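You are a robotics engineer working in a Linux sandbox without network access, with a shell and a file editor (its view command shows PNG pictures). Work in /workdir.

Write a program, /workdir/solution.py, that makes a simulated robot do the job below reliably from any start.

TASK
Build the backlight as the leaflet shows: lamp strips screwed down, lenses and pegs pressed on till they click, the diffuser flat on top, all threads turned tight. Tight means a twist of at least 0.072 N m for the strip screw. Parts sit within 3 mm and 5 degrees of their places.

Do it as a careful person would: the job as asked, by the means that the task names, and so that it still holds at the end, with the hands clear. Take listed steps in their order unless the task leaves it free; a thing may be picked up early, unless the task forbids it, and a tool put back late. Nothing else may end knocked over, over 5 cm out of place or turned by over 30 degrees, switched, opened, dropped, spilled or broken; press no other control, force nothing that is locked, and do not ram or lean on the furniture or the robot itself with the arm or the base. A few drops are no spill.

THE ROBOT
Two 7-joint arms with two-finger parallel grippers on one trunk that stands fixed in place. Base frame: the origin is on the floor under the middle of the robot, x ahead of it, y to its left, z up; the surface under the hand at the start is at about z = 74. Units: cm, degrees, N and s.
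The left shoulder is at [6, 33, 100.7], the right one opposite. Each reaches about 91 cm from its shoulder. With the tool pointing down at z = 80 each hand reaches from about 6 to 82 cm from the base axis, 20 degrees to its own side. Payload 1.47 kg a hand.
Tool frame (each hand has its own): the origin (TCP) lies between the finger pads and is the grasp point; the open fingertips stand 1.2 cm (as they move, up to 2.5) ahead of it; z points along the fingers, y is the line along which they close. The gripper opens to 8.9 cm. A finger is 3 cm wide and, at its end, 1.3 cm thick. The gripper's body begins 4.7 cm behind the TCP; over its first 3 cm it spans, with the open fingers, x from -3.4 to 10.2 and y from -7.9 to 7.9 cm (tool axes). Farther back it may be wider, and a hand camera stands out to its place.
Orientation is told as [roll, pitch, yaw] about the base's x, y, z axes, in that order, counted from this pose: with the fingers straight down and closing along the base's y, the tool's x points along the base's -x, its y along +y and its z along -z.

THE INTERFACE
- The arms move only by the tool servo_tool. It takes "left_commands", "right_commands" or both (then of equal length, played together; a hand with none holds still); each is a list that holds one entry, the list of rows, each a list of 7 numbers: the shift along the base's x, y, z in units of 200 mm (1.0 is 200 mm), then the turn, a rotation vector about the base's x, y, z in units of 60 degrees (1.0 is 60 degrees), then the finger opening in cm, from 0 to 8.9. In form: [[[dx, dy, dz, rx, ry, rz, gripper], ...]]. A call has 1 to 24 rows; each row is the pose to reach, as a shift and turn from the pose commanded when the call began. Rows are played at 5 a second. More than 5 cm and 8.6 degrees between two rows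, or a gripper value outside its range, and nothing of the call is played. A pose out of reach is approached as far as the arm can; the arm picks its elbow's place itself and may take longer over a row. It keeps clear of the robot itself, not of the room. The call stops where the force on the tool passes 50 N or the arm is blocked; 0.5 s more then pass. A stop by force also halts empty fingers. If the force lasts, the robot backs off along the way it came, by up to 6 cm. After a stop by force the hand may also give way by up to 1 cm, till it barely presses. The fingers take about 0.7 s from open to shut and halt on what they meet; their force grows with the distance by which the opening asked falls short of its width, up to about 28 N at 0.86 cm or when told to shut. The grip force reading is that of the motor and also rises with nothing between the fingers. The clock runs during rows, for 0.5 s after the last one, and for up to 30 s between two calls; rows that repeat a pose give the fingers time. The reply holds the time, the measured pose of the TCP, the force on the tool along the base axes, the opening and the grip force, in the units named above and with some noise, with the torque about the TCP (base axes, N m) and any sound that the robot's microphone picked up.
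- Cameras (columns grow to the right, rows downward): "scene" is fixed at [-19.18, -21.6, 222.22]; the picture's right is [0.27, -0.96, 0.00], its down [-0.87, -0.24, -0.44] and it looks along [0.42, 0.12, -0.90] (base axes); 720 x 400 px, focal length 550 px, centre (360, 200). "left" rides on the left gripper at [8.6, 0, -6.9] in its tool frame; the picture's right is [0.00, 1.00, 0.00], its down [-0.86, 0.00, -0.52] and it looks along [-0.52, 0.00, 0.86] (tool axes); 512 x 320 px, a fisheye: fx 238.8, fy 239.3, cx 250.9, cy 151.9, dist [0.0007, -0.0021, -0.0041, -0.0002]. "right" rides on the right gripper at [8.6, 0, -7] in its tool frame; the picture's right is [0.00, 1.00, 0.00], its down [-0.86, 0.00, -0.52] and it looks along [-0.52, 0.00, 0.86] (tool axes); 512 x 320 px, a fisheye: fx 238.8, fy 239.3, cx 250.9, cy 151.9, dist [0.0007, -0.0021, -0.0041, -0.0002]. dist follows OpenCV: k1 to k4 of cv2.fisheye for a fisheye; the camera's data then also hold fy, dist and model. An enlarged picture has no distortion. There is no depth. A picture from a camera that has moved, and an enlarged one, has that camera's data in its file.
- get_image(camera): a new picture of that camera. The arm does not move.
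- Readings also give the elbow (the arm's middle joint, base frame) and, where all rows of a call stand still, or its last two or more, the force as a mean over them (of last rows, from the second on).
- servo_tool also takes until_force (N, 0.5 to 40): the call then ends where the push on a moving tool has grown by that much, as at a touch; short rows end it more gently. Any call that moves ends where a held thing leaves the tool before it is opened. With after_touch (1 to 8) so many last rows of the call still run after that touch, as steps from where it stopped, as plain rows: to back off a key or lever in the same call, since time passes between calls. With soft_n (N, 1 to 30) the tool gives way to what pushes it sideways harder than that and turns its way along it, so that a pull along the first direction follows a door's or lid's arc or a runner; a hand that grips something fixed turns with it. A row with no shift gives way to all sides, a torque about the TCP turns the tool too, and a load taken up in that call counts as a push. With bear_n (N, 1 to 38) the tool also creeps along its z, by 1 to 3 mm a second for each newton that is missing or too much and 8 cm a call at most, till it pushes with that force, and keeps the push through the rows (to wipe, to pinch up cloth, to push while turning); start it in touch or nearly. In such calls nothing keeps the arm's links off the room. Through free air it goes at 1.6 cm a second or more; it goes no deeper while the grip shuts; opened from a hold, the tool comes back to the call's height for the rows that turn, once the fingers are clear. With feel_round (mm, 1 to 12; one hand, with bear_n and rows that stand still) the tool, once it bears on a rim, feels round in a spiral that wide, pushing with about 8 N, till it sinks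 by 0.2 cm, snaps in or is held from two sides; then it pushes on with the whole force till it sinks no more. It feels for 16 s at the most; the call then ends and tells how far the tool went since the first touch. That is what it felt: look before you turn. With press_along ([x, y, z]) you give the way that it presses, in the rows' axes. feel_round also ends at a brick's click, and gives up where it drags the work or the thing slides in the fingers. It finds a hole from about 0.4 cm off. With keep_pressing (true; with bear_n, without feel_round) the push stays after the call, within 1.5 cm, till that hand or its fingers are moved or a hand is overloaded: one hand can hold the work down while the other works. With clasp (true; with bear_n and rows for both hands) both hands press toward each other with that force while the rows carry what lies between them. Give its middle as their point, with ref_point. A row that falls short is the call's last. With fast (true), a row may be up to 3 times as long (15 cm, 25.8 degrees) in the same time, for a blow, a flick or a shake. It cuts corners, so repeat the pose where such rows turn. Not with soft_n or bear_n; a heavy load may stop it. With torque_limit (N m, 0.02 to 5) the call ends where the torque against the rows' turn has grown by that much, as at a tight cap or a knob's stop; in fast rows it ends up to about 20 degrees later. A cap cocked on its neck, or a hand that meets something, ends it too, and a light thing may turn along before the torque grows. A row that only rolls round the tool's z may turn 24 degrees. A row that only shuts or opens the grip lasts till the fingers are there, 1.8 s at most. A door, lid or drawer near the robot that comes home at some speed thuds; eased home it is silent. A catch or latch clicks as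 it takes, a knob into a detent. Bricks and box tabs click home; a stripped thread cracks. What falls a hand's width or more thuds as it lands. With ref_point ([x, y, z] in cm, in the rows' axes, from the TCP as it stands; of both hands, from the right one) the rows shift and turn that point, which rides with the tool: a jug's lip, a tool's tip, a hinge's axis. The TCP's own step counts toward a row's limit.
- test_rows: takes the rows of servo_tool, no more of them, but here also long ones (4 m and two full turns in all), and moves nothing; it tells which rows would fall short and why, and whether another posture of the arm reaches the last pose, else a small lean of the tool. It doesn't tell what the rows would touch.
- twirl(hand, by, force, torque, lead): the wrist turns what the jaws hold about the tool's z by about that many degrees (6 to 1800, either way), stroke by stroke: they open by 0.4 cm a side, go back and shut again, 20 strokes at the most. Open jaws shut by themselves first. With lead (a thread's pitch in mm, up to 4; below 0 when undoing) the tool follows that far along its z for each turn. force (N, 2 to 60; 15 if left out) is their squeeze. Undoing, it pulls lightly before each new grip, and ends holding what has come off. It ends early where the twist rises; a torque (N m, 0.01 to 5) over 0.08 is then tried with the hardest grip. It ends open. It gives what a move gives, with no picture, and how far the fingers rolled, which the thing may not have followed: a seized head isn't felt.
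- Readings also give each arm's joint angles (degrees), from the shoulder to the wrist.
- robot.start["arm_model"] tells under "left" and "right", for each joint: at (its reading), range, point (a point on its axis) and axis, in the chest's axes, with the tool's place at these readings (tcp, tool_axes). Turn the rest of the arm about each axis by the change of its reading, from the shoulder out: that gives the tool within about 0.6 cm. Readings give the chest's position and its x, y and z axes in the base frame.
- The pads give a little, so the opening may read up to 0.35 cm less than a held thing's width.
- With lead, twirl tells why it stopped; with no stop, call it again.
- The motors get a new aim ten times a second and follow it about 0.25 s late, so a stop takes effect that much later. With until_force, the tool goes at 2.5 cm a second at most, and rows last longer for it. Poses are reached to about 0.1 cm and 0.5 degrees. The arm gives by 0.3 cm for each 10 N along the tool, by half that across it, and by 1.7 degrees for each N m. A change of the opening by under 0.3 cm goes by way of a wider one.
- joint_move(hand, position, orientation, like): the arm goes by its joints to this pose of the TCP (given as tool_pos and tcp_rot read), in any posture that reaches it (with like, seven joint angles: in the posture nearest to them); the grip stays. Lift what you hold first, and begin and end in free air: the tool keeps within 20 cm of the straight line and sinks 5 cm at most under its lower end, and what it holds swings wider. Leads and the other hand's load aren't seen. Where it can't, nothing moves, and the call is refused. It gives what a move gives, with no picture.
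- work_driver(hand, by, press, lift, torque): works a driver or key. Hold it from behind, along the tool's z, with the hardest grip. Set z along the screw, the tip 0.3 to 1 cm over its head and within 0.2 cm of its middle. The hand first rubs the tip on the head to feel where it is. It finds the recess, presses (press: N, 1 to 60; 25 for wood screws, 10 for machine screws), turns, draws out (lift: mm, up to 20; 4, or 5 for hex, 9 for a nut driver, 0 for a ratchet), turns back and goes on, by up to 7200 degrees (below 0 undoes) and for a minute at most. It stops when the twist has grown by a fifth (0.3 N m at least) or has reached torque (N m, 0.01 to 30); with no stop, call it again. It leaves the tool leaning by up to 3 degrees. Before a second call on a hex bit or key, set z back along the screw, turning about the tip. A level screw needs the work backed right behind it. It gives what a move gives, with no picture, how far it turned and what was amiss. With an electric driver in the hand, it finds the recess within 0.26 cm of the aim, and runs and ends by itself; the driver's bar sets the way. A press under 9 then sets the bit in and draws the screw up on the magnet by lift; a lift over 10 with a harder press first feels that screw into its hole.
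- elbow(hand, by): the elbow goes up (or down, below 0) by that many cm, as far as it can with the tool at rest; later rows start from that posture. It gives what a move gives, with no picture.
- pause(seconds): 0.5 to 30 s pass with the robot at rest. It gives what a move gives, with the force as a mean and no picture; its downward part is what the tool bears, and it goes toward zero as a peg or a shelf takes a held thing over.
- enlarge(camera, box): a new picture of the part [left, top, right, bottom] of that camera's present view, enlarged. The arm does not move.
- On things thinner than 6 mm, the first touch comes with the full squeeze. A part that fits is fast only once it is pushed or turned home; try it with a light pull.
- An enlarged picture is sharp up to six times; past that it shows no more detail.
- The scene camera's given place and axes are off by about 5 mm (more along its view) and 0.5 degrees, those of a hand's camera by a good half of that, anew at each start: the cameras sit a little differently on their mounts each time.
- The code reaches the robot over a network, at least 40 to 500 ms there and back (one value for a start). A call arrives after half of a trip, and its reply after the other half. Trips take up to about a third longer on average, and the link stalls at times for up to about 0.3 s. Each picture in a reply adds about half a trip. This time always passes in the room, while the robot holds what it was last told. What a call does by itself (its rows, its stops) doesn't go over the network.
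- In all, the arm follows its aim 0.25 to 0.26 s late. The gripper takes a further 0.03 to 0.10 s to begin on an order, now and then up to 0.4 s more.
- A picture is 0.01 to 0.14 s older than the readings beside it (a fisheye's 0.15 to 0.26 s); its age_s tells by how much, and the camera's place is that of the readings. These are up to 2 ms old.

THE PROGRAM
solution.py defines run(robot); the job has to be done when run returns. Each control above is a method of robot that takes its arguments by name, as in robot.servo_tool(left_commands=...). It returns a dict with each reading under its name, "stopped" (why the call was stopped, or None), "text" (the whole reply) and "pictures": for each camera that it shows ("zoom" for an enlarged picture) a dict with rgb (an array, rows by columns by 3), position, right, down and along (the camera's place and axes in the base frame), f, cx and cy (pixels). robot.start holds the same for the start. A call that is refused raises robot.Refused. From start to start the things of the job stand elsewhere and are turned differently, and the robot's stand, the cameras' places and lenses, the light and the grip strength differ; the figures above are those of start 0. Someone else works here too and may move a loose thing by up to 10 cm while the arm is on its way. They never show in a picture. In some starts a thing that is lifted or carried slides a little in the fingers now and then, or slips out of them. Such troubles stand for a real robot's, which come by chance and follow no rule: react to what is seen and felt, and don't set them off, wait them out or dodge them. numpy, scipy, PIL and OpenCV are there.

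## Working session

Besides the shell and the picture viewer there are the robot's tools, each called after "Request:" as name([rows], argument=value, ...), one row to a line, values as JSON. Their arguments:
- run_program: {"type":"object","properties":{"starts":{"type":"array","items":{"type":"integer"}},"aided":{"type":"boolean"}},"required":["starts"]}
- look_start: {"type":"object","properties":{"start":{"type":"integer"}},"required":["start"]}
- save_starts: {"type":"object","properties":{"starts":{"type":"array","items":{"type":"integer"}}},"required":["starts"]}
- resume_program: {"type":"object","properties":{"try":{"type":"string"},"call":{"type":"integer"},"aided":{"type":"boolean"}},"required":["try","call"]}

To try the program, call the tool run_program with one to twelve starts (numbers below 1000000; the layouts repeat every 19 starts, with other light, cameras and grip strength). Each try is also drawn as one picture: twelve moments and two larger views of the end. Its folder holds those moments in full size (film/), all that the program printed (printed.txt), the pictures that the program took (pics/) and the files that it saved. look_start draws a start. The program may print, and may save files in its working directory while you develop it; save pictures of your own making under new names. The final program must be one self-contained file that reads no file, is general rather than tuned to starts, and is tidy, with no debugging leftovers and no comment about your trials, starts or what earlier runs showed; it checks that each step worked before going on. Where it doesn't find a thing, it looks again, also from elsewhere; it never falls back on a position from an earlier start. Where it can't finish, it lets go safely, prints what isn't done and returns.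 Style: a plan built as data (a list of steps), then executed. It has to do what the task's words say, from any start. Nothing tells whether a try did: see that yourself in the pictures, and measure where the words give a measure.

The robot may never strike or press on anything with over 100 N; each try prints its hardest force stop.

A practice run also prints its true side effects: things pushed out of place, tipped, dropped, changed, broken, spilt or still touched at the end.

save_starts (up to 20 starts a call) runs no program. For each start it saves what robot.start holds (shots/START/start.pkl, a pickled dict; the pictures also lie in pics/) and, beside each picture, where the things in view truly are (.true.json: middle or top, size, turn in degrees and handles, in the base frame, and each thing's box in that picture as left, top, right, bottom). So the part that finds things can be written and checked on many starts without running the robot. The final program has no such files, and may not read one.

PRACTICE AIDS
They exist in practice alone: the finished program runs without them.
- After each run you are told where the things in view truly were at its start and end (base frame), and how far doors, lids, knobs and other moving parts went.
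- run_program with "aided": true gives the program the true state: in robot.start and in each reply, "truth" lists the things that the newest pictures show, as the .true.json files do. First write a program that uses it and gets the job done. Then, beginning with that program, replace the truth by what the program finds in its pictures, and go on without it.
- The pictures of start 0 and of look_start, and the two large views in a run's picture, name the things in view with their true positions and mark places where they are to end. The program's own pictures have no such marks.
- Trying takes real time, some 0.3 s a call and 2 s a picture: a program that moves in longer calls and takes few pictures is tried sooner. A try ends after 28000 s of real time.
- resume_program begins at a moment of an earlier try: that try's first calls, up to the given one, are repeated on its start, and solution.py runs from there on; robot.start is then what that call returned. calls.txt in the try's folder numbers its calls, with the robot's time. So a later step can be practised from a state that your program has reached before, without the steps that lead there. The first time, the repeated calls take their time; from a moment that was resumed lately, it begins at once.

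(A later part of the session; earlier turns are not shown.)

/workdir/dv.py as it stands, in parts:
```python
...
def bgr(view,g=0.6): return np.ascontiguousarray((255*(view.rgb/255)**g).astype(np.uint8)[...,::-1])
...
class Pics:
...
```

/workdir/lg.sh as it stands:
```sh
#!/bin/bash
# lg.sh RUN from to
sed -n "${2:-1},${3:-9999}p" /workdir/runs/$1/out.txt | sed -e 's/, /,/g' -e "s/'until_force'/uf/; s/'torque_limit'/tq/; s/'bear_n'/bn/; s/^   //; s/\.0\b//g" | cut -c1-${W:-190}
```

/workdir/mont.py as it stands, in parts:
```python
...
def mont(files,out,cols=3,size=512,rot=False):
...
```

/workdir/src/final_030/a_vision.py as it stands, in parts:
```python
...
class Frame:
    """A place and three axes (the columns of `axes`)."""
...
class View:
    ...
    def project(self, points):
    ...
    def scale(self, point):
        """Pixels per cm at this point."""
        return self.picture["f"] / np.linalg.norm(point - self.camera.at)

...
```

Request:
run_program(starts=[16,10,4,9,1,6,15,18], aided=true)

```text
start 16: the program ran to its end; ended at 777 s after 276 calls; force stops 0; side effects: none; picture: runs/032_start16/film.png
truly, at the start (base frame, cm): backlight pan middle [44.1, -20.7, 76.0], turned -92.0 degrees; diffuser plate middle [44.9, -53.5, 77.1], turned -179.0 degrees; lamp strip middle [44.8, 20.7, 76.1], turned 0.0 degrees; lamp strip middle [44.8, 17.3, 76.1], turned 0.0 degrees; lamp lens middle [34.9, 7.8, 74.8], turned 34.0 degrees; lamp lens middle [45.5, 24.0, 74.4], turned 92.0 degrees; lamp lens middle [53.3, 23.9, 74.4], turned 62.0 degrees; lamp lens middle [34.8, 13.3, 74.8], turned -5.0 degrees; lamp lens middle [27.4, -4.9, 74.4], turned -101.0 degrees; lamp lens middle [63.2, -12.3, 74.4], turned -146.0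 degrees; lamp lens middle [59.3, -13.8, 74.4], turned -81.0 degrees; lamp lens middle [32.5, 24.5, 74.4], turned 60.0 degrees; support peg middle [29.7, 13.1, 75.8], turned -10.0 degrees; support peg middle [39.0, 10.9, 75.8], turned -21.0 degrees; support peg middle [62.7, 12.1, 75.4], turned 152.0 degrees; support peg middle [27.2, 17.6, 75.4], turned 145.0 degrees
truly, at the end (base frame, cm): backlight pan middle [44.3, -20.7, 76.0], turned -92.0 degrees; diffuser plate middle [44.9, -53.5, 77.1], turned -179.0 degrees; lamp strip middle [48.8, -20.8, 75.4], turned -92.0 degrees; lamp strip middle [44.8, 17.3, 76.1], turned 0.0 degrees; strip screw middle [65.7, 8.8, 74.9], turned -152.0 degrees; lamp lens middle [34.9, 7.8, 74.8], turned 34.0 degrees; lamp lens middle [45.5, 24.0, 74.4], turned 92.0 degrees; lamp lens middle [53.3, 23.9, 74.4], turned 62.0 degrees; lamp lens middle [34.8, 13.3, 74.8], turned -5.0 degrees; lamp lens middle [27.4, -4.9, 74.4], turned -101.0 degrees; lamp lens middle [63.2, -12.3, 74.4], turned -146.0 degrees; lamp lens middle [59.3, -13.8, 74.4], turned -81.0 degrees; lamp lens middle [32.5, 24.5, 74.4], turned 60.0 degrees; support peg middle [29.7, 13.1, 75.8], turned -10.0 degrees; support peg middle [39.0, 10.9, 75.8], turned -21.0 degrees; support peg middle [62.7, 12.1, 75.4], turned 152.0 degrees

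start 10: the program ran to its end; ended at 737 s after 278 calls; force stops 0; side effects: none; picture: runs/032_start10/film.png
truly, at the start (base frame, cm): backlight pan middle [38.2, -25.2, 76.0], turned -91.0 degrees; diffuser plate middle [42.4, -58.5, 77.1], turned 175.0 degrees; lamp strip middle [44.8, 15.7, 76.1], turned 0.0 degrees; lamp strip middle [44.8, 12.3, 76.1], turned 0.0 degrees; strip screw middle [43.2, 7.1, 74.9], turned -149.0 degrees; lamp lens middle [27.4, 15.1, 74.4], turned 75.0 degrees; lamp lens middle [57.6, 19.4, 74.4], turned 42.0 degrees; lamp lens middle [34.9, 21.1, 74.4], turned -131.0 degrees; lamp lens middle [61.6, -21.8, 74.4], turned -168.0 degrees; lamp lens middle [27.8, 11.2, 74.4], turned -21.0 degrees; lamp lens middle [53.4, 21.2, 74.4], turned 98.0 degrees; lamp lens middle [44.7, 20.1, 74.4], turned 172.0 degrees; lamp lens middle [61.9, -30.8, 74.4], turned 80.0 degrees; support peg middle [54.8, -15.1, 75.4], turned 143.0 degrees; support peg middle [62.3, 0.3, 74.6], turned 89.0 degrees; support peg middle [29.9, 20.8, 75.4], turned 44.0 degrees
truly, at the end (base frame, cm): backlight pan middle [38.2, -25.2, 76.0], turned -92.0 degrees; diffuser plate middle [42.4, -58.5, 77.1], turned 175.0 degrees; lamp strip middle [42.7, -25.3, 75.4], turned -92.0 degrees; lamp strip middle [44.8, 12.3, 76.1], turned 0.0 degrees; strip screw middle [43.2, 7.1, 74.9], turned -149.0 degrees; lamp lens middle [27.4, 15.1, 74.4], turned 75.0 degrees; lamp lens middle [57.6, 19.4, 74.4], turned 42.0 degrees; lamp lens middle [34.9, 21.1, 74.4], turned -131.0 degrees; lamp lens middle [61.6, -21.8, 74.4], turned -168.0 degrees; lamp lens middle [27.8, 11.2, 74.4], turned -21.0 degrees; lamp lens middle [53.4,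 21.2, 74.4], turned 98.0 degrees; lamp lens middle [44.7, 20.1, 74.4], turned 172.0 degrees; lamp lens middle [61.9, -30.8, 74.4], turned 80.0 degrees; support peg middle [54.8, -15.1, 75.4], turned 143.0 degrees; support peg middle [62.3, 0.3, 74.6], turned 89.0 degrees; support peg middle [29.9, 20.8, 75.4], turned 44.0 degrees

start 4: the program ran to its end; ended at 1219 s after 434 calls; force stops 0; side effects: none; picture: runs/032_start4/film.png
truly, at the start (base frame, cm): backlight pan middle [42.3, -6.0, 76.0], turned -90.0 degrees; diffuser plate middle [45.0, -39.0, 77.1], turned -180.0 degrees; lamp strip middle [44.8, 35.7, 76.1], turned 0.0 degrees; lamp strip middle [44.8, 32.3, 76.1], turned 0.0 degrees; lamp lens middle [57.6, 30.3, 74.8], turned 156.0 degrees; lamp lens middle [27.9, 3.4, 74.4], turned 29.0 degrees; lamp lens middle [43.6, 23.0, 74.8], turned 2.0 degrees; lamp lens middle [35.8, 27.7, 74.8], turned 19.0 degrees; lamp lens middle [59.5, 5.4, 74.4], turned -29.0 degrees; lamp lens middle [43.8, 27.1, 74.8], turned 162.0 degrees; lamp lens middle [40.3, 23.5, 74.8], turned 90.0 degrees; lamp lens middle [41.2, 40.8, 74.4], turned -108.0 degrees; support peg middle [60.0, 15.4, 76.2], turned -9.0 degrees; support peg middle [62.8, 29.3, 75.4], turned 51.0 degrees; support peg middle [30.4, 16.8, 75.8], turned 127.0 degrees; support peg middle [56.9, 9.4, 75.4], turned 91.0 degrees
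truly, at the end (base frame, cm): backlight pan middle [42.4, -6.0, 76.0], turned -90.0 degrees; diffuser plate middle [45.0, -39.0, 77.1], turned -180.0 degrees; lamp strip middle [46.9, -6.0, 75.4], turned -90.0 degrees; lamp strip middle [44.9, 32.4, 76.1], turned -1.0 degrees; strip screw middle [46.9, -6.0, 74.9], turned 164.0 degrees; lamp lens middle [57.6, 30.4, 74.8], turned 156.0 degrees; lamp lens middle [27.9, 3.4, 74.4], turned 29.0 degrees; lamp lens middle [43.6, 23.1, 74.8], turned 2.0 degrees; lamp lens middle [35.8, 27.8, 74.8], turned 18.0 degrees; lamp lens middle [59.5, 5.4, 74.4], turned -29.0 degrees; lamp lens middle [43.8, 27.2, 74.8], turned 162.0 degrees; lamp lens middle [40.3, 23.6, 74.8], turned 90.0 degrees; lamp lens middle [41.2, 40.8, 74.4], turned -108.0 degrees; support peg middle [60.0, 15.5, 76.2], turned -9.0 degrees; support peg middle [62.8, 29.3, 75.4], turned 51.0 degrees; support peg middle [30.4, 16.9, 75.8], turned 127.0 degrees
turn a screw tight: it does not get tight
turn a screw tight: the right hand lost what it held
turn a screw tight: it does not get tight
Not done: turn a screw tight
Not done: put the screwdriver back

start 9: the program ran to its end; ended at 1174 s after 419 calls; force stops 0; side effects: none; picture: runs/032_start9/film.png
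truly, at the start (base frame, cm): backlight pan middle [46.4, -15.3, 76.0], turned -90.0 degrees; diffuser plate middle [46.9, -48.9, 77.1], turned 177.0 degrees; lamp strip middle [49.8, 25.7, 76.1], turned 0.0 degrees; lamp strip middle [49.8, 22.3, 76.1], turned 0.0 degrees; lamp lens middle [37.1, 11.0, 74.8], turned 107.0 degrees; lamp lens middle [62.7, -14.7, 74.4], turned -155.0 degrees; lamp lens middle [48.9, 19.9, 74.8], turned 110.0 degrees; lamp lens middle [39.9, 30.1, 74.4], turned 3.0 degrees; lamp lens middle [32.4, 0.0, 74.4], turned -23.0 degrees; lamp lens middle [32.2, 13.0, 74.4], turned -35.0 degrees; lamp lens middle [37.4, 20.1, 74.8], turned -18.0 degrees; lamp lens middle [50.1, 29.6, 74.4], turned 140.0 degrees; support peg middle [63.0, 6.9, 75.8], turned -18.0 degrees; support peg middle [58.4, 29.5, 75.4], turned 34.0 degrees; support peg middle [65.7, 5.7, 76.2], turned 89.0 degrees; support peg middle [61.1, -8.6, 75.4], turned 102.0 degrees
truly, at the end (base frame, cm): backlight pan middle [46.6, -15.2, 76.0], turned -90.0 degrees; diffuser plate middle [46.9, -48.9, 77.1], turned 177.0 degrees; lamp strip middle [51.1, -15.1, 75.4], turned -90.0 degrees; lamp strip middle [49.8, 22.2, 76.1], turned 0.0 degrees; strip screw middle [51.1, -15.2, 74.9], turned 57.0 degrees; strip screw middle [64.2, -9.0, 74.5], turned -180.0 degrees; lamp lens middle [37.1, 11.1, 74.8], turned 107.0 degrees; lamp lens middle [62.7, -14.7, 74.4], turned -155.0 degrees; lamp lens middle [48.9, 20.0, 74.8], turned 110.0 degrees; lamp lens middle [39.9, 30.1, 74.4], turned 3.0 degrees; lamp lens middle [32.4, 0.0, 74.4], turned -23.0 degrees; lamp lens middle [32.2, 13.0, 74.4], turned -35.0 degrees; lamp lens middle [37.4, 20.2, 74.8], turned -18.0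 degrees; lamp lens middle [50.1, 29.6, 74.4], turned 140.0 degrees; support peg middle [63.0, 7.0, 75.8], turned -18.0 degrees; support peg middle [58.4, 29.5, 75.4], turned 34.0 degrees
turn a screw tight: it does not get tight
turn a screw tight: the screwdriver has slid in the fingers
turn a screw tight: it does not get tight
Not done: turn a screw tight
Not done: put the screwdriver back

start 1: the program ran to its end; ended at 262 s after 142 calls; force stops 0; side effects: none; picture: runs/032_start1/film.png
truly, at the start (base frame, cm): backlight pan middle [39.3, -5.4, 76.0], turned -92.0 degrees; diffuser plate middle [42.7, -38.1, 77.1], turned -177.0 degrees; lamp strip middle [44.8, 35.7, 76.1], turned 0.0 degrees; lamp strip middle [44.8, 32.3, 76.1], turned 0.0 degrees; strip screw middle [56.2, 0.3, 74.5], turned -38.0 degrees; lamp lens middle [42.9, 28.9, 74.8], turned 131.0 degrees; lamp lens middle [57.9, 6.5, 74.4], turned 131.0 degrees; lamp lens middle [50.9, 41.0, 74.4], turned -19.0 degrees; lamp lens middle [56.9, 11.2, 74.4], turned -135.0 degrees; lamp lens middle [61.8, 30.5, 74.4], turned -32.0 degrees; lamp lens middle [27.5, 34.0, 74.4], turned -130.0 degrees; lamp lens middle [62.8, 26.0, 74.4], turned -67.0 degrees; lamp lens middle [57.8, 39.6, 74.4], turned 11.0 degrees; support peg middle [46.3, 41.0, 75.4], turned -58.0 degrees; support peg middle [32.0, 39.7, 75.4], turned 138.0 degrees; support peg middle [42.4, 24.2, 75.8], turned 96.0 degrees
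truly, at the end (base frame, cm): backlight pan middle [39.3, -5.4, 76.0], turned -92.0 degrees; diffuser plate middle [42.7, -38.1, 77.1], turned -177.0 degrees; lamp strip middle [44.8, 35.7, 76.1], turned 0.0 degrees; lamp strip middle [44.8, 32.3, 76.1], turned 0.0 degrees; strip screw middle [65.7, 12.2, 74.9], turned 58.0 degrees; lamp lens middle [42.9, 28.9, 74.8], turned 131.0 degrees; lamp lens middle [57.9, 6.5, 74.4], turned 131.0 degrees; lamp lens middle [50.9, 41.0, 74.4], turned -19.0 degrees; lamp lens middle [56.9, 11.2, 74.4], turned -135.0 degrees; lamp lens middle [61.8, 30.5, 74.4], turned -32.0 degrees; lamp lens middle [39.6, 3.1, 75.3], turned 89.0 degrees; lamp lens middle [62.8, 26.0, 74.4], turned -67.0 degrees; lamp lens middle [57.8, 39.6, 74.4], turned 11.0 degrees; support peg middle [46.3, 41.0, 75.4], turned -58.0 degrees; support peg middle [32.0, 39.7, 75.4], turned 138.0 degrees; support peg middle [42.4, 24.2, 75.8], turned 96.0 degrees

start 6: the program ran to its end; ended at 409 s after 242 calls; force stops 0; side effects: none; picture: runs/032_start6/film.png
truly, at the start (base frame, cm): backlight pan middle [47.3, -16.0, 76.0], turned -90.0 degrees; diffuser plate middle [47.5, -48.5, 77.1], turned 174.0 degrees; lamp strip middle [49.8, 25.7, 76.1], turned 0.0 degrees; lamp strip middle [49.8, 22.3, 76.1], turned 0.0 degrees; lamp lens middle [68.5, 9.5, 74.4], turned 134.0 degrees; lamp lens middle [49.5, 13.6, 74.8], turned -73.0 degrees; lamp lens middle [61.9, 1.7, 74.4], turned -124.0 degrees; lamp lens middle [66.2, -6.9, 74.4], turned 35.0 degrees; lamp lens middle [42.0, 13.9, 74.8], turned 67.0 degrees; lamp lens middle [40.0, 29.6, 74.4], turned -72.0 degrees; lamp lens middle [32.9, 1.0, 74.4], turned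 17.0 degrees; lamp lens middle [35.1, 18.9, 74.8], turned 91.0 degrees; support peg middle [32.2, -3.5, 75.4], turned -112.0 degrees; support peg middle [65.6, -14.1, 75.4], turned 124.0 degrees; support peg middle [66.5, 15.2, 75.4], turned 124.0 degrees; support peg middle [65.7, -27.7, 75.4], turned 0.0 degrees
truly, at the end (base frame, cm): backlight pan middle [47.4, -15.8, 76.0], turned -90.0 degrees; diffuser plate middle [47.8, -51.6, 77.1], turned 174.0 degrees; lamp strip middle [49.8, 25.7, 76.1], turned 0.0 degrees; lamp strip middle [49.8, 22.3, 76.1], turned 0.0 degrees; strip screw middle [64.5, -2.8, 74.5], turned -153.0 degrees; lamp lens middle [68.5, 9.5, 74.4], turned 134.0 degrees; lamp lens middle [49.5, 13.6, 74.8], turned -73.0 degrees; lamp lens middle [61.9, 1.7, 74.4], turned -124.0 degrees; lamp lens middle [66.2, -6.9, 74.4], turned 35.0 degrees; lamp lens middle [42.0, 13.9, 74.8], turned 67.0 degrees; lamp lens middle [40.0, 29.6, 74.4], turned -72.0 degrees; lamp lens middle [47.2, -7.5, 75.3], turned -32.0 degrees; lamp lens middle [35.1, 18.9, 74.8], turned 91.0 degrees; support peg middle [32.2, -3.5, 75.4], turned -112.0 degrees; support peg middle [65.6, -14.1, 75.4], turned 124.0 degrees; support peg middle [66.5, 15.2, 75.4], turned 124.0 degrees

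start 15: the program ran to its end; ended at 417 s after 228 calls; force stops 0; side effects: none; picture: runs/032_start15/film.png
truly, at the start (base frame, cm): backlight pan middle [41.2, -6.5, 76.0], turned -91.0 degrees; diffuser plate middle [45.0, -37.7, 77.1], turned 179.0 degrees; lamp strip middle [44.8, 35.7, 76.1], turned 0.0 degrees; lamp strip middle [44.8, 32.3, 76.1], turned 0.0 degrees; strip screw middle [61.1, -7.2, 74.5], turned 86.0 degrees; lamp lens middle [44.5, 27.7, 74.8], turned -35.0 degrees; lamp lens middle [59.0, 5.1, 74.4], turned -31.0 degrees; lamp lens middle [61.3, -1.4, 74.4], turned -128.0 degrees; lamp lens middle [27.3, 29.9, 74.4], turned -37.0 degrees; lamp lens middle [57.5, 11.1, 74.4], turned 12.0 degrees; lamp lens middle [27.4, 19.7, 74.4], turned 84.0 degrees; lamp lens middle [47.2, 40.8, 74.4], turned -105.0 degrees; lamp lens middle [56.6, -0.1, 74.4], turned 127.0 degrees; support peg middle [62.1, 10.3, 75.4], turned -82.0 degrees; support peg middle [59.9, 22.1, 75.8], turned -117.0 degrees; support peg middle [27.3, 16.3, 75.4], turned -126.0 degrees
truly, at the end (base frame, cm): backlight pan middle [41.2, -6.5, 76.0], turned -91.0 degrees; diffuser plate middle [45.0, -37.7, 77.1], turned 179.0 degrees; lamp strip middle [44.8, 35.7, 76.1], turned 0.0 degrees; lamp strip middle [44.8, 32.3, 76.1], turned 0.0 degrees; strip screw middle [41.6, 1.9, 75.4], turned -113.0 degrees; strip screw middle [40.6, 1.6, 75.3], turned 161.0 degrees; lamp lens middle [44.5, 27.7, 74.8], turned -35.0 degrees; lamp lens middle [59.0, 5.1, 74.4], turned -31.0 degrees; lamp lens middle [61.3, -1.4, 74.4], turned -128.0 degrees; lamp lens middle [27.3, 29.9, 74.4], turned -37.0 degrees; lamp lens middle [57.7, 11.0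, 74.4], turned 13.0 degrees; lamp lens middle [27.4, 19.7, 74.4], turned 84.0 degrees; lamp lens middle [47.2, 40.8, 74.4], turned -105.0 degrees; lamp lens middle [56.6, -0.1, 74.4], turned 127.0 degrees; support peg middle [62.1, 10.3, 75.4], turned -82.0 degrees; support peg middle [59.9, 22.1, 75.8], turned -117.0 degrees

start 18: the program ran to its end; ended at 368 s after 180 calls; force stops 0; side effects: none; picture: runs/032_start18/film.png
truly, at the start (base frame, cm): backlight pan middle [42.3, -6.0, 76.0], turned -90.0 degrees; diffuser plate middle [44.1, -38.9, 77.1], turned 174.0 degrees; lamp strip middle [44.8, 35.7, 76.1], turned 0.0 degrees; lamp strip middle [44.8, 32.3, 76.1], turned 0.0 degrees; lamp lens middle [59.0, 8.9, 74.4], turned -143.0 degrees; lamp lens middle [27.7, 20.7, 74.4], turned 173.0 degrees; lamp lens middle [56.9, 3.5, 74.4], turned -151.0 degrees; lamp lens middle [31.1, 22.4, 74.8], turned -89.0 degrees; lamp lens middle [28.2, 8.1, 74.4], turned -73.0 degrees; lamp lens middle [33.7, 39.5, 74.4], turned 142.0 degrees; lamp lens middle [60.2, 13.1, 74.4], turned -8.0 degrees; lamp lens middle [28.4, 1.8, 74.4], turned -84.0 degrees; support peg middle [62.0, 22.8, 75.4], turned -149.0 degrees; support peg middle [58.3, -4.3, 75.4], turned 9.0 degrees; support peg middle [63.2, 16.4, 75.4], turned 96.0 degrees; support peg middle [62.3, 34.6, 75.4], turned -171.0 degrees
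truly, at the end (base frame, cm): backlight pan middle [42.3, -6.0, 76.0], turned -90.0 degrees; diffuser plate middle [44.1, -38.9, 77.1], turned 174.0 degrees; lamp strip middle [44.8, 35.7, 76.1], turned 0.0 degrees; lamp strip middle [44.8, 32.3, 76.1], turned 0.0 degrees; strip screw middle [41.7, 2.4, 75.3], turned -16.0 degrees; strip screw middle [40.8, 0.6, 75.3], turned 117.0 degrees; lamp lens middle [59.0, 8.9, 74.4], turned -143.0 degrees; lamp lens middle [27.7, 20.7, 74.4], turned 173.0 degrees; lamp lens middle [56.9, 3.5, 74.4], turned -151.0 degrees; lamp lens middle [31.1, 22.4, 74.8], turned -89.0 degrees; lamp lens middle [28.2, 8.1, 74.4], turned -73.0 degrees; lamp lens middle [33.7, 39.5, 74.4], turned 142.0 degrees; lamp lens middle [60.2, 13.1, 74.4], turned -8.0 degrees; lamp lens middle [28.4, 1.8, 74.4], turned -84.0 degrees; support peg middle [62.0, 22.8, 75.4], turned -149.0 degrees; support peg middle [58.3, -4.3, 75.4], turned 9.0 degrees
```

```bash
cd /workdir; for s in 16 10 4 9; do echo "=== $s"; grep -a "drive \|X \|aim\|MISHAP\|RECOVER\|grasp [23]\.\|Error" runs/032_start$s/out.txt | sed -e "s/'turned: /T/; s/, 'stopped.*//; s/, /,/g; s/ \[(\[[0-9.,-]*76.0\],[-0-9.]*)\]//" | cut -c1-200 | awk '/aim/{printf "%s ",$0;next}/drive/{printf "%s ",$0;next}{print}' | sed 's/  */ /g' | head -24; done
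```

```text
=== 16
 grasp 3.32 3.2 [0.02,0.0,1.75]
 grasp 2.95 3.2 [-0.02,-0.0,5.67]
 aim [-0.16,0.6,19.64] 0.26 drive 0.05 [48.42,-20.77,95.4,2.5,-1.0,-118.5] 2.95 the bit has found no recess 330.1 [T131.0' X screw [([48.8,-20.9,75.3],-174.0,0,74.7)]
 aim [-1.33,0.29,19.61] -0.03 drive 0.05 [49.28,-21.71,95.13,1.3,-1.7,-66.6] 2.95 the bit has left its recess 362.6 [T40.0' X screw [([48.8,-20.8,75.2],119.0,0,74.7)]
 aim [-1.61,0.38,19.58] -0.03 drive 0.08 [49.62,-21.36,94.95,2.8,-1.6,-119.9] 2.95 None 437.4 [T353.0'] X screw [([48.8,-20.8,75.2],1.0,0,74.7)]
 aim [-0.86,0.87,19.6] 0.02 drive 0.08 [48.23,-21.12,95.4,2.5,-2.7,-128.3] 2.95 None 503.7 [T634.0'] X screw [([48.8,-20.8,75.1],57.0,0,74.5)]
 aim [-1.6,0.55,19.56] -0.04 drive 0.16 [48.6,-21.85,95.29,1.9,-4.9,-115.8] 2.95 it turns freely and follows no thread 583.0 [T908.0' X screw [([48.8,-20.8,75.1],-22.0,0,74.5)]
 aim [-1.75,0.42,19.5] -0.06 drive 0.22 [48.31,-20.84,94.65,1.5,-4.9,-118.6] 2.95 the bit has left its recess 651.1 [T468.0' X screw [([48.8,-20.8,74.9],-161.0,0,74.4)]
 aim [-2.28,0.39,19.37] -0.12 drive 0.3 [48.86,-20.85,95.06,1.7,-7.8,-117.0] 2.95 it turns freely and follows no thread 704.6 [T363.0' X screw [([48.8,-20.8,74.9],-161.0,0,74.4)]
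X MISHAP the screwdriver has slid in the fingers grasp 3.35 3.2 [0.04,0.0,1.8]
=== 10
 grasp 3.3 3.2 [0.02,-0.0,1.81]
 grasp 2.93 3.2 [0.03,-0.0,5.66]
 aim [-0.06,0.17,19.59] 0.23 drive 0.05 [42.39,-25.29,95.55,0.8,-1.9,-173.6] 2.93 None 312.8 [T663.0'] X screw [([42.7,-25.4,75.2],-78.0,0,74.6)]
 aim [-0.88,0.05,19.51] -0.08 drive 0.05 [42.36,-25.84,94.61,0.1,-1.6,-59.5] 2.95 the bit has found no recess 364.4 [T141.0' X screw [([42.7,-25.4,75.1],34.0,0,74.6)]
 aim [-1.19,0.11,19.46] -0.05 drive 0.08 [41.65,-25.39,95.02,1.5,-2.3,-181.9] 2.95 None 446.4 [T413.0'] X screw [([42.7,-25.4,75.1],99.0,0,74.5)]
 aim [-1.77,0.36,19.34] -0.1 drive 0.08 [43.79,-25.88,94.69,-0.2,-3.1,-64.2] 2.95 the bit has left its recess 481.1 [T41.0' X screw [([42.7,-25.4,75.1],36.0,0,74.5)]
 aim [-2.06,0.6,19.3] -0.05 drive 0.16 [43.82,-25.69,94.72,2.0,-3.1,-179.3] 2.95 the bit has found no recess 528.0 [T120.0' X screw [([42.7,-25.4,75.0],-85.0,0,74.5)]
 aim [-0.93,0.3,19.3] -0.01 drive 0.22 [42.54,-24.7,94.88,1.5,-4.5,-140.3] 2.95 None 614.9 [T662.0'] X screw [([42.7,-25.4,75.0],-57.0,0,74.4)]
 aim [-1.75,0.02,19.16] -0.14 drive 0.3 [42.71,-25.95,94.46,0.5,-5.0,-92.0] 2.95 the twist has grown 647.0 [T40.0' X screw [([42.7,-25.4,74.9],-168.0,0,74.4)]
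 aim [-2.05,0.1,19.11] -0.05 drive 0.45 [43.66,-25.56,94.41,0.6,-5.4,-18.9] 2.95 the twist has grown 679.2 [T5.0' X screw [([42.7,-25.4,74.9],175.0,0,74.4)]
 grasp 3.37 3.2 [0.04,0.0,1.82]
=== 4
 grasp 3.31 3.2 [0.05,-0.0,1.81]
 grasp 2.94 3.2 [-0.03,0.0,5.73]
 aim [-0.1,0.64,19.79] 0.35 drive 0.12 [46.72,-6.23,95.66,1.8,-0.4,30.2] 2.91 the bit has found no recess 421.6 [T111.0' X screw [([46.8,-6.0,75.3],-97.0,0,74.7)]
 aim [-0.99,0.34,19.77] -0.01 drive 0.12 [47.27,-7.25,95.06,1.4,-0.4,-106.3] 2.94 the bit has found no recess 468.9 [T71.0' X screw [([46.8,-6.0,75.3],168.0,0,74.7)]
 aim [-0.26,0.04,19.67] -0.1 drive 0.12 [46.55,-6.37,94.74,0.5,-1.4,109.6] 2.94 the bit has found no recess 516.3 [T81.0' X screw [([46.8,-6.0,75.2],78.0,0,74.7)]
 aim [-1.68,0.41,19.58] -0.08 drive 0.12 [47.27,-7.37,94.99,1.7,-1.5,-104.0] 2.94 the bit has found no recess 571.5 [T61.0' X screw [([46.8,-6.0,75.2],-9.0,0,74.7)]
 aim [-0.6,0.2,19.55] -0.04 drive 0.12 [46.57,-6.44,94.61,0.9,-3.0,110.3] 2.94 the bit has found no recess 615.6 [T81.0' X screw [([46.8,-6.0,75.2],-101.0,0,74.6)]
!! MISHAP turn a screw tight it does not get tight
 grasp 3.32 3.2 [0.08,0.0,1.78]
 grasp 3.27 3.2 [-0.03,0.0,1.77]
 grasp 2.99 3.2 [0.01,-0.0,5.66]
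 aim [-0.2,0.54,19.75] 0.39 drive 0.12 [46.51,-6.41,95.71,1.2,-1.0,102.0] 1.95 the held thing left the tool; the commanded pose is now the measured one 810.2 ['stopped: the held thing left the tool; the commanded pose is now !! MISHAP turn a screw tight the right hand lost what it held
 grasp 2.89 3.2 [0.03,0.0,1.78]
 grasp 2.92 3.2 [-0.04,0.0,1.83]
 grasp 3.2 3.2 [-0.03,-0.0,5.7]
 aim [-0.22,0.07,19.96] 0.56 drive 0.12 [46.85,-6.26,95.13,0.0,-1.2,16.7] 3.2 the twist has grown 1031.6 [T715.0' X screw [([46.8,-6.0,74.9],-167.0,0,74.4)]
 aim [-0.43,-0.11,19.92] -0.04 drive 0.12 [47.0,-5.98,95.14,-0.6,-1.1,5.4] 3.2 the twist has grown 1058.8 [T5.0' X screw [([46.9,-6.0,74.9],-175.0,0,74.4)]
 aim [-0.31,-0.03,19.92] -0.0 drive 0.12 [47.08,-5.81,95.82,-0.2,-1.5,-3.8] 2.48 the twist has grown 1094.7 [T0.0' X screw [([46.9,-6.0,74.9],176.0,0,74.4)]
 aim [-0.89,0.23,20.6] 0.68 drive 0.12 [47.44,-5.56,95.76,-0.5,-1.2,-12.4] 2.48 the twist has grown 1127.8 [T0.0' X screw [([46.9,-6.0,74.9],169.0,0,74.4)]
 aim [-1.0,0.41,20.57] -0.03 drive 0.12 [47.31,-5.41,95.75,-0.5,-1.4,-19.2] 2.48 the twist has grown 1160.8 [T0.0' X screw [([46.9,-6.0,74.9],164.0,0,74.4)]
!! MISHAP turn a screw tight it does not get tight
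 grasp 2.94 3.2 [0.03,-0.0,1.84]
=== 9
 grasp 3.3 3.2 [-0.02,-0.0,1.77]
 grasp 2.97 3.2 [0.01,0.0,5.65]
 aim [0.02,0.47,19.76] 0.41 drive 0.12 [51.0,-15.23,94.88,1.2,-0.4,13.8] 2.9 the bit has found no recess 324.1 [T81.0' X screw [([51.1,-15.2,75.3],-173.0,0,74.7)]
 aim [-1.04,0.18,19.73] -0.03 drive 0.12 [51.94,-15.88,94.92,1.3,-0.9,-113.9] 2.97 the bit has found no recess 367.2 [T121.0' X screw [([51.1,-15.2,75.3],67.0,0,74.7)]
 aim [0.28,0.14,19.6] -0.12 drive 0.12 [50.13,-16.14,95.16,0.8,-2.1,-112.4] 2.97 the bit has found no recess 418.2 [T71.0' X screw [([51.1,-15.2,75.2],-20.0,0,74.7)]
 aim [-1.0,0.29,19.54] -0.07 drive 0.12 [50.66,-15.46,94.64,0.6,-3.4,-101.8] 2.97 the bit has found no recess 481.8 [T291.0' X screw [([51.1,-15.2,75.1],-128.0,0,74.6)]
 aim [-1.87,0.38,19.45] -0.09 drive 0.12 [51.45,-15.96,94.77,1.3,-3.2,-113.6] 2.97 the bit has found no recess 533.5 [T51.0' X screw [([51.1,-15.2,75.1],158.0,0,74.6)]
!! MISHAP turn a screw tight it does not get tight
 grasp 3.26 3.2 [0.02,-0.0,1.8]
 grasp 3.28 3.2 [0.02,-0.0,1.82]
 grasp 2.93 3.2 [-0.05,0.0,5.66]
 aim [0.03,0.77,19.73] 0.37 drive 0.12 [50.23,-16.59,94.7,1.7,-0.3,-116.8] 2.93 the bit has left its recess 716.4 [T197.0' X screw [([51.1,-15.2,75.1],64.0,0,74.6)]
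!! MISHAP turn a screw tight the screwdriver has slid in the fingers grasp 3.33 3.2 [-0.04,0.0,1.76]
 grasp 3.28 3.2 [-0.05,-0.0,1.83]
 grasp 2.98 3.2 [-0.05,0.0,5.67]
 aim [-0.07,0.26,20.08] 0.7 drive 0.12 [50.62,-16.07,95.62,0.4,-0.8,-114.9] 2.98 None 907.6 [T603.0'] X screw [([51.1,-15.2,75.0],68.0,0,74.5)]
 aim [-0.32,0.47,20.0] -0.07 drive 0.12 [51.14,-15.32,95.49,1.5,-1.7,-118.8] 2.98 None 974.3 [T181.0'] X screw [([51.1,-15.2,75.0],-105.0,0,74.4)]
 aim [-0.84,1.33,19.88] -0.12 drive 0.12 [51.38,-14.54,94.82,1.1,-2.5,-92.9] 2.98 the bit has left its recess 1020.4 [T307.0' X screw [([51.1,-15.2,75.0],164.0,0,74.4)]
 aim [-2.1,0.43,19.64] -0.25 drive 0.12 [52.31,-14.28,94.97,2.0,-2.3,-123.3] 2.98 None 1092.4 [T544.0'] X screw [([51.1,-15.2,74.9],74.0,0,74.4)]
 aim [-0.21,-0.05,19.55] -0.09 drive 0.12 [51.47,-15.75,94.73,0.9,-0.6,-44.6] 2.98 the twist has grown 1125.6 [T4.0' X screw [([51.1,-15.2,74.9],57.0,0,74.4)]
!! MISHAP turn a screw tight it does not get tight
 grasp 3.28 3.2 [0.02,0.0,1.76]
```

```bash
cd /workdir && for s in 1 6 15 18; do echo "=== $s"; W=170 ./lg.sh 032_start$s | grep -a "X \|grasp\|meeting\|identify\|STOP\|blocked" | grep -av "uf: 2" | head -50; done
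```

```text
=== 1
> l {uf: 3} [39.43,-4.86,77.32,0.1,-0.1,-48.6] F [0.3,-0.7,-0.4] w 0 STOP
identify lens [24] [0.98] [27.57,34.04,74.63] y0 t0 TRUE [27.5,34] [74,74.9] -130 0
grasp right fit yaw 180 lean 0 at [-0.9,0,2.48] play 0.8 cost 0.37 crowd 0.01 refused 0
grasp 1.8 1.76 [-0.87,-0,2.49]
X MISHAP the right arm fell short
identify lens [26] [0.74] [39.63,3.29,75.23] y0 t0 TRUE [39.7,3.2] [74.9,75.8] 98 0
grasp right fit yaw 50 lean 0 at [0,0,2.42] play 0.8 cost 0 crowd 0 refused 0
grasp 1.78 1.76 [0,0,2.46]
X held [([39.7,3.2,78.3],98,0,77.9)] [39.79,3.27,78.21]
X righted [([39.6,3,75.3],95,0,74.9)]
identify lens [30] [0.73] [39.49,3.06,75.23] y0 t0 TRUE [39.6,3] [74.9,75.8] 95 0
grasp right fit yaw 50 lean 0 at [0,0,2.48] play 0.8 cost 0 crowd 0 refused 0
grasp 1.8 1.76 [0.03,0,2.43]
meeting [-0.03,0.04,0]
grasp 0.53 1.76 [-0.03,-0,2.43]
X MISHAP the fingers did not shut on the thing as they should
identify lens [33] [0.73] [39.49,3.15,75.23] y0 t0 TRUE [39.6,3] [74.9,75.8] 92 0
grasp right fit yaw 50 lean 0 at [0,0,2.42] play 0.8 cost 0 crowd 0 refused 0
grasp 1.79 1.76 [-0.02,0,2.4]
X held [([39.6,3,78.3],92,0,77.9)] [39.64,3.02,78.19]
X righted [([39.6,3.1,75.3],89,0,74.9)]
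=== 6
> l {uf: 3} [47.47,-15.98,77.32,0.2,-0.1,-49.6] F [0.6,0.5,0.4] w 0 STOP
identify lens [20] [0.96] [32.86,1.08,74.63] y0 t0 TRUE [32.9,1] [74,74.9] 17 0
grasp right fit yaw 160 lean 0 at [0,0,2.48] play 0.8 cost 0.05 crowd 0 refused 0
grasp 1.74 1.76 [0.03,0,2.51]
meeting [-0.06,-0.15,-0]
grasp 1.77 1.76 [-0.03,-0,2.39]
X held [([47.1,-7.5,90.8],172,105,89.5)] [47.11,-7.07,90.98]
X inverted [([47.3,-7.5,75.3],13,180,74.9)]
identify lens [25] [0.98] [47.17,-7.46,75.51] y0 t180 TRUE [47.3,-7.5] [74.9,75.8] 13 180
grasp right hand over yaw -40 lean 0 at [0,0,2.48] play 0.8 cost 0.4 crowd 0 refused 31
grasp 1.76 1.76 [-0.01,0,2.52]
> r {} [47.25,-9.47,91.35,101.2,-0.5,0.2] F [0.7,0,-0.2] w 1.76 STOP the right forearm leant on something,up to 21 N stops so far: 1 stopped in row 16 (right hand): the a
X MISHAP stopped in row 16 (right hand): the arm was blocked (forearm on something outside); the commanded pose is now the measured one
identify lens [27] [0.98] [47.42,-7.39,75.51] y0 t180 TRUE [47.5,-7.4] [74.9,75.8] 86 180
grasp right hand over yaw 20 lean 0 at [0,0,2.48] play 0.8 cost -0.5 crowd 0 refused 0
grasp 1.66 1.76 [-0.06,-0,2.52]
meeting [0.06,0.07,0]
grasp 1.79 1.76 [0.01,0,2.46]
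meeting [-0.19,0.15,-0]
grasp 1.67 1.76 [-0.03,0,2.48]
X held [([47.1,-6.8,90.9],173,105,89.6)] [47.17,-6.96,91.01]
X inverted [([47.2,-7.5,75.3],-80,180,74.9)]
identify lens [33] [0.98] [47.19,-7.47,75.51] y0 t180 TRUE [47.2,-7.5] [74.9,75.8] -80 180
grasp right hand over yaw 20 lean 0 at [0,0,2.48] play 0.8 cost -0.5 crowd 0 refused 0
grasp 1.76 1.76 [-0.03,-0,2.49]
meeting [0.1,0.06,0]
grasp 1.77 1.76 [-0.04,-0,2.42]
X held [([47.2,-7.1,90.9],126,75,89.8)] [47.28,-6.86,90.88]
X righted [([47.2,-7.5,75.3],-32,0,74.9)]
=== 15
> l {uf: 3} [41.11,-6.3,77.32,0,0,-48] F [0.2,0.2,0.8] w 0 STOP
identify screw [32] [0.79] [57.95,14.42,74.87] y0 t0 TRUE [57.9,14.3] [74,75.1] -166 0
grasp left fit yaw -90 lean 0 at [-1.2,0,2.28] play 0.8 cost 0.64 crowd 0.12 refused 0
> l {uf: 3} [57.95,13.19,77.15,0.1,-0.2,-89.9] F [0,-0.1,1.2] w 1.67 STOP
grasp 0.86 0.88 [-1.18,0,2.4]
X toppled [([41.3,2.2,75.3],5,69,74.5)]
identify screw [35] [0.67] [41.36,1.93,75.42] y-89.5 t69 TRUE [41.3,2.2] [74.5,76] 5 69
grasp left hand over yaw 90.46 lean 0 at [-2.34,-0,2.08] play 0.8 cost -0.09 crowd 0 refused 0
grasp left hand over yaw 89.11 lean 0 at [-2.26,0,2.09] play 0.8 cost -0.08 crowd 0 refused 0
grasp 0.36 0.5 [-1.84,0,2.08]
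meeting [-0.22,-0.02,0]
grasp 0.87 0.88 [-1.14,-0,2.3]
X held [([41.4,2.7,90.7],15,25,89.9)] [41.47,2.65,90.9]
X righted [([41.1,1.7,75.3],143,69,74.5)]
identify screw [41] [0.54] [40.95,1.7,75.72] y-1.4 t17 TRUE [41.1,1.7] [74.5,76] 143 69
identify screw [46] [0.36] [52.28,11.17,74.84] y0 t0
identify screw [47] [0.45] [69.45,22.73,74.94] y-79.8 t69
identify screw [48] [0.34] [30.51,11.36,74.87] y0 t0
identify screw [69] [0.95] [61.1,-7.12,74.87] y0 t0 TRUE [61.1,-7.2] [74,75.1] 86 0
grasp right fit yaw 180 lean 0 at [-1.2,0,2.28] play 0.8 cost 0.6 crowd 0 refused 3
grasp 0.86 0.88 [-1.22,-0,2.27]
X toppled [([40.5,3.2,75.3],116,69,74.5),([41.1,1.6,75.3],142,69,74.5)]
identify screw [72] [0.66] [40.24,3.16,75.42] y-159.6 t69 TRUE [40.5,3.2] [74.5,76] 116 69
grasp right hand over yaw 20.43 lean 0 at [-2.34,0,2.08] play 0.8 cost -0.02 crowd 0 refused 0
grasp right hand over yaw 20.11 lean 0 at [-2.27,0,2.09] play 0.8 cost -0.09 crowd 0 refused 0
grasp 0.36 0.5 [-1.83,0,2.08]
meeting [-0.11,0.06,0]
grasp 0.9 0.88 [-1.14,0,2.32]
X held [([41.4,2.6,90.7],15,25,90)] [41.39,2.67,90.88]
X righted [([41.6,1.9,75.4],-113,0,74.9),([40.6,1.6,75.3],161,69,74.5)]
=== 18
> l {uf: 3} [42.26,-5.92,77.34,0,0,-47.1] F [-0.3,0,-0.3] w 0.04 STOP
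identify screw [32] [0.96] [61.07,-0.51,74.86] y0 t0 TRUE [61.2,-0.5] [74,75.1] -42 0
grasp left fit yaw -150 lean 0 at [-1.2,-0,2.28] play 0.8 cost 0.53 crowd 0 refused 0
grasp 0.88 0.88 [-1.21,-0,2.26]
X toppled [([42.3,2.6,75.3],-172,69,74.5)]
identify screw [35] [0.64] [42.31,2.28,75.44] y-85.7 t69 TRUE [42.3,2.6] [74.5,76] -172 69
grasp left hand over yaw 94.35 lean 0 at [-2.34,0,2.08] play 0.8 cost -0.08 crowd 0 refused 0
grasp left hand over yaw 93.9 lean 0 at [-2.26,0,2.09] play 0.8 cost -0.08 crowd 0 refused 0
grasp 0.39 0.5 [-1.85,0,2.1]
meeting [-0.16,-0.01,-0]
grasp 0.87 0.88 [-1.12,-0,2.3]
X held [([42.3,3,90.8],-166,24,90.1)] [42.32,2.88,90.94]
X righted [([41.9,2.1,75.3],-38,69,74.5)]
identify screw [41] [0.67] [41.67,1.84,75.44] y-131.8 t69 TRUE [41.9,2.1] [74.5,76] -38 69
X MISHAP the hand cannot get at it
identify screw [42] [0.64] [63.4,8.27,74.56] y178.5 t69 TRUE [63.7,8.3] [73.6,75.1] 142 69
grasp left move yaw -1.46 lean -46 at [-1.28,0,2.18] play 0.8 cost 3.24 crowd 0.27 refused 1
grasp 0.89 0.88 [-1.33,-0,2.18]
identify screw [44] [0.57] [42.5,2.21,75.77] y0 t0 TRUE [42.4,2] [74.5,76] 95 69
grasp left fit yaw -110 lean 0 at [0,0,2.28] play 0.8 cost 0.01 crowd 0 refused 0
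> l {uf: 3} [42.57,2.13,78.35,-0,-0.2,-110] F [-0.2,-1,0.9] w 1.67 STOP
blocked [-0.08,0.13,0.91] 75.86
grasp left fit yaw 180 lean 0 at [0,0,2.28] play 0.8 cost 3.23 crowd 2.62 refused 0
> l {uf: 3} [42.55,2.25,77.43,0,0,-180] F [0.5,-0.4,-0.1] w 1.67 STOP
blocked [-0,-0.04,1.62] 75.02
grasp left fit yaw -60 lean 0 at [0,0,2.28] play 0.8 cost 20.31 crowd 18.94 refused 0
> l {uf: 3} [42.55,2.26,78.29,0,-0.1,-60.1] F [-0.2,-0.1,0.9] w 1.67 STOP
blocked [0.05,0.04,1.18] 75.91
grasp left fit yaw -60 lean 0 at [-1.2,0,2.28] play 0.8 cost 9.46 crowd 7.47 refused 0
grasp 0.02 0.88 [-1.24,-0,2.27]
X MISHAP the fingers did not shut on the thing as they should
```

```bash
cd /workdir && grep -ah "heard" runs/032_start{16,10,4,9}/out.txt | cut -c1-300 | head; W=200 ./lg.sh 032_start18 | grep -a -B6 -A3 "cannot get"; W=200 ./lg.sh 032_start6 | grep -a "uf: 2" ; sed -n '/def start_screw/,/# The diffuser/p' src/final_029/f_steps.py; python3 - <<'E'
from dv import *
ims=[]
P=Pics('032_start16')
for tag,n,ids,at,axes in P.fits:
    if n=='DRIVER' and tag=='long':
        v=P[ids[0]]; u,w=v.project(Frame(at,axes)(X*13)).astype(int); ims.append(bgr(v)[max(0,w-35):w+35,max(0,u-35):u+35]); break
for tag,n,ids,at,axes in P.fits:
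    if n=='screw' and tag in('identify','held'):
        v=P[ids[0]]; u,w=v.project(at).astype(int); r=int(v.scale(at)*.8); ims.append(bgr(v,.45)[max(0,w-r):w+r,max(0,u-r):u+r])
for run,i,at in (('032_start15',41,[41,1.7,75.4]),('032_start18',44,[42.4,2,75.4]),('032_start18',41,[41.9,2.1,75.4])):
    v=Pics(run)[i]; u,w=v.project(np.array(at)).astype(int); r=int(v.scale(np.array(at))*1.6); ims.append(bgr(v,.5)[max(0,w-r):w+r,max(0,u-r):u+r])
mont(ims,'tmp/m.png',3,400)
E
```

```text
> r {uf: 3} [42.95,3.26,78.9,-0,0.2,44.2] F [0.2,-0.2,-0.7] w 0.87 
> r {uf: 2} [43.05,3.27,77.96,-0,0.2,44.2] F [1.1,0,1.4] w 0.87 STOP
X righted [([41.9,2.1,75.3],-38,69,74.5)]
-- done; call 117 t 238.1 rt 262
== exp ()
identify screw [41] [0.67] [41.67,1.84,75.44] y-131.8 t69 TRUE [41.9,2.1] [74.5,76] -38 69
X MISHAP the hand cannot get at it
> r {uf: 5} [37.48,-2.4,93.03,-0.1,-19,44.6] F [-0.2,0.1,0] w 8.89 
-- done; call 120 t 245 rt 268
== exp ()
> l {uf: 2} [47.26,-7.48,78.01,-0.2,0.3,-44.3] F [-0.1,0.2,0.8] w 1.77 STOP
> r {uf: 2} [47.27,-7.51,77.93,-0.1,-0.2,31.5] F [-0.6,1,-0.1] w 1.76 STOP stops so far: 1
> r {uf: 2} [47.19,-7.54,77.92,0.1,-0.1,31.7] F [-0.3,-0.6,0.3] w 1.67 STOP stops so far: 1
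> l {uf: 2} [47.26,-7.55,77.85,0.4,-0.1,-44.8] F [-0.2,-0.3,1.4] w 1.77 STOP stops so far: 1
    def start_screw(self, lane):
        """Turns the screw into its hole till a light pull shows that the thread has caught."""
        goal = self.pan([0, lane, 0])
        arm = self.fetch(SCREW, goal)
        if arm is None:
            return self.book(SCREW, [0, lane, SCREW.seat_z])
        for aside in 0 * X, 0 * X, *0.09 * heading(np.array([0, 120, 240])):
            self.bring_over(arm, (0, lane), arm.outward(goal) + 135, aside)
            axis = Frame(arm.tool(arm.held.at))
            arm.move(*[axis @ Frame(axes=axes) @ axis.inverse() @ arm.tool
                       for axes in spun(-20, -281, -20)], bear_n=4)
            for _ in range(3):
                arm.shift(Z * 0.3, step=0.15, rest=3)
                log("   pull", arm.force[2], arm.tool.at)  #D
                if arm.force[2] < -2:
                    self.book(SCREW, [0, lane, SCREW.seat_z])
                    arm.shift(Z * -0.15)
                    arm.release(2 * SCREW.radius + PLAY)
                    return arm.shift(Z * 4)
        raise Mishap("its thread does not catch")

    def straddle(self, arm, hole, yaw):
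        """Sets the open fingertips down on the strip, either side of the screw; gives its height."""
        arm.follow([np.r_[arm.pose[:5], yaw]], swing=20)
        arm.settle(downward(hole + Z * (tip_length(2) + 0.25), yaw))
        arm.shift(Z * -0.5, step=0.1, until_force=1.5)
        return arm.tool.at[2] - tip_length(2)

    def tighten(self, lane):
        """Turns the screw by its head, stroke by stroke, till it is down and resists the twist."""
        self.find_pan()
        hole, apart_by = self.pan([0, lane, STRIP_TOP]), 2 * SCREW.radius + PLAY
        arm = self.use(self.arm_for(hole))
        first = arm.outward(hole) + STROKE / 2
        start = downward(hole + Z * (tip_length(2) + 0.25), first)
        arm.travel(back(start, HOVER), 0, apart_by)
        check(self.reach_in(arm, start) < 0.15, "the fingers met the screw's head")
        strokes, tight = 0, False
        for _ in range(16):
            strip_height = self.straddle(arm, hole, first)
            if strokes >= 9 and (tight := arm.feels_twist(TIGHT)) or strokes == 12:
                break
            if strokes >= 9:
                arm.shift(Z * 0.25)
                self.straddle(arm, hole, first)
            arm.set_grip(0)
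            log("   stroke", strokes, arm.tool.at - hole, "w", arm.opening, "G", arm.reply[arm.side + "_grip_force"], np.array(arm.force))  #D
            if abs(arm.opening - 2 * SCREW.radius) < 0.15:
                arm.follow([np.r_[hole[:2], arm.pose[2:5], first - STROKE]], swing=20, rest=0, bear_n=2)
                strokes += 1
            arm.set_grip(apart_by)
            arm.shift(Z * 0.25)
        check(strokes >= 9, "its head slips from the fingers")
        dev_tight(self, arm, hole)  #D
        arm.shift(Z * 1.2)
        arm.set_grip(0)
        arm.shift(Z * -1.2, step=0.1, until_force=1.5)
        head = arm.tool.at[2] - tip_length(0) - strip_height
        log("   head", head, tight)  #D
        arm.shift(Z * 4)
        self.find_pan()
        check(abs(head - 0.45) < 0.17, "its head is not down on the strip")
        if not tight:
            print("A screw is as tight as the fingers can turn it; its twist was not confirmed.")

    # The diffuser
```

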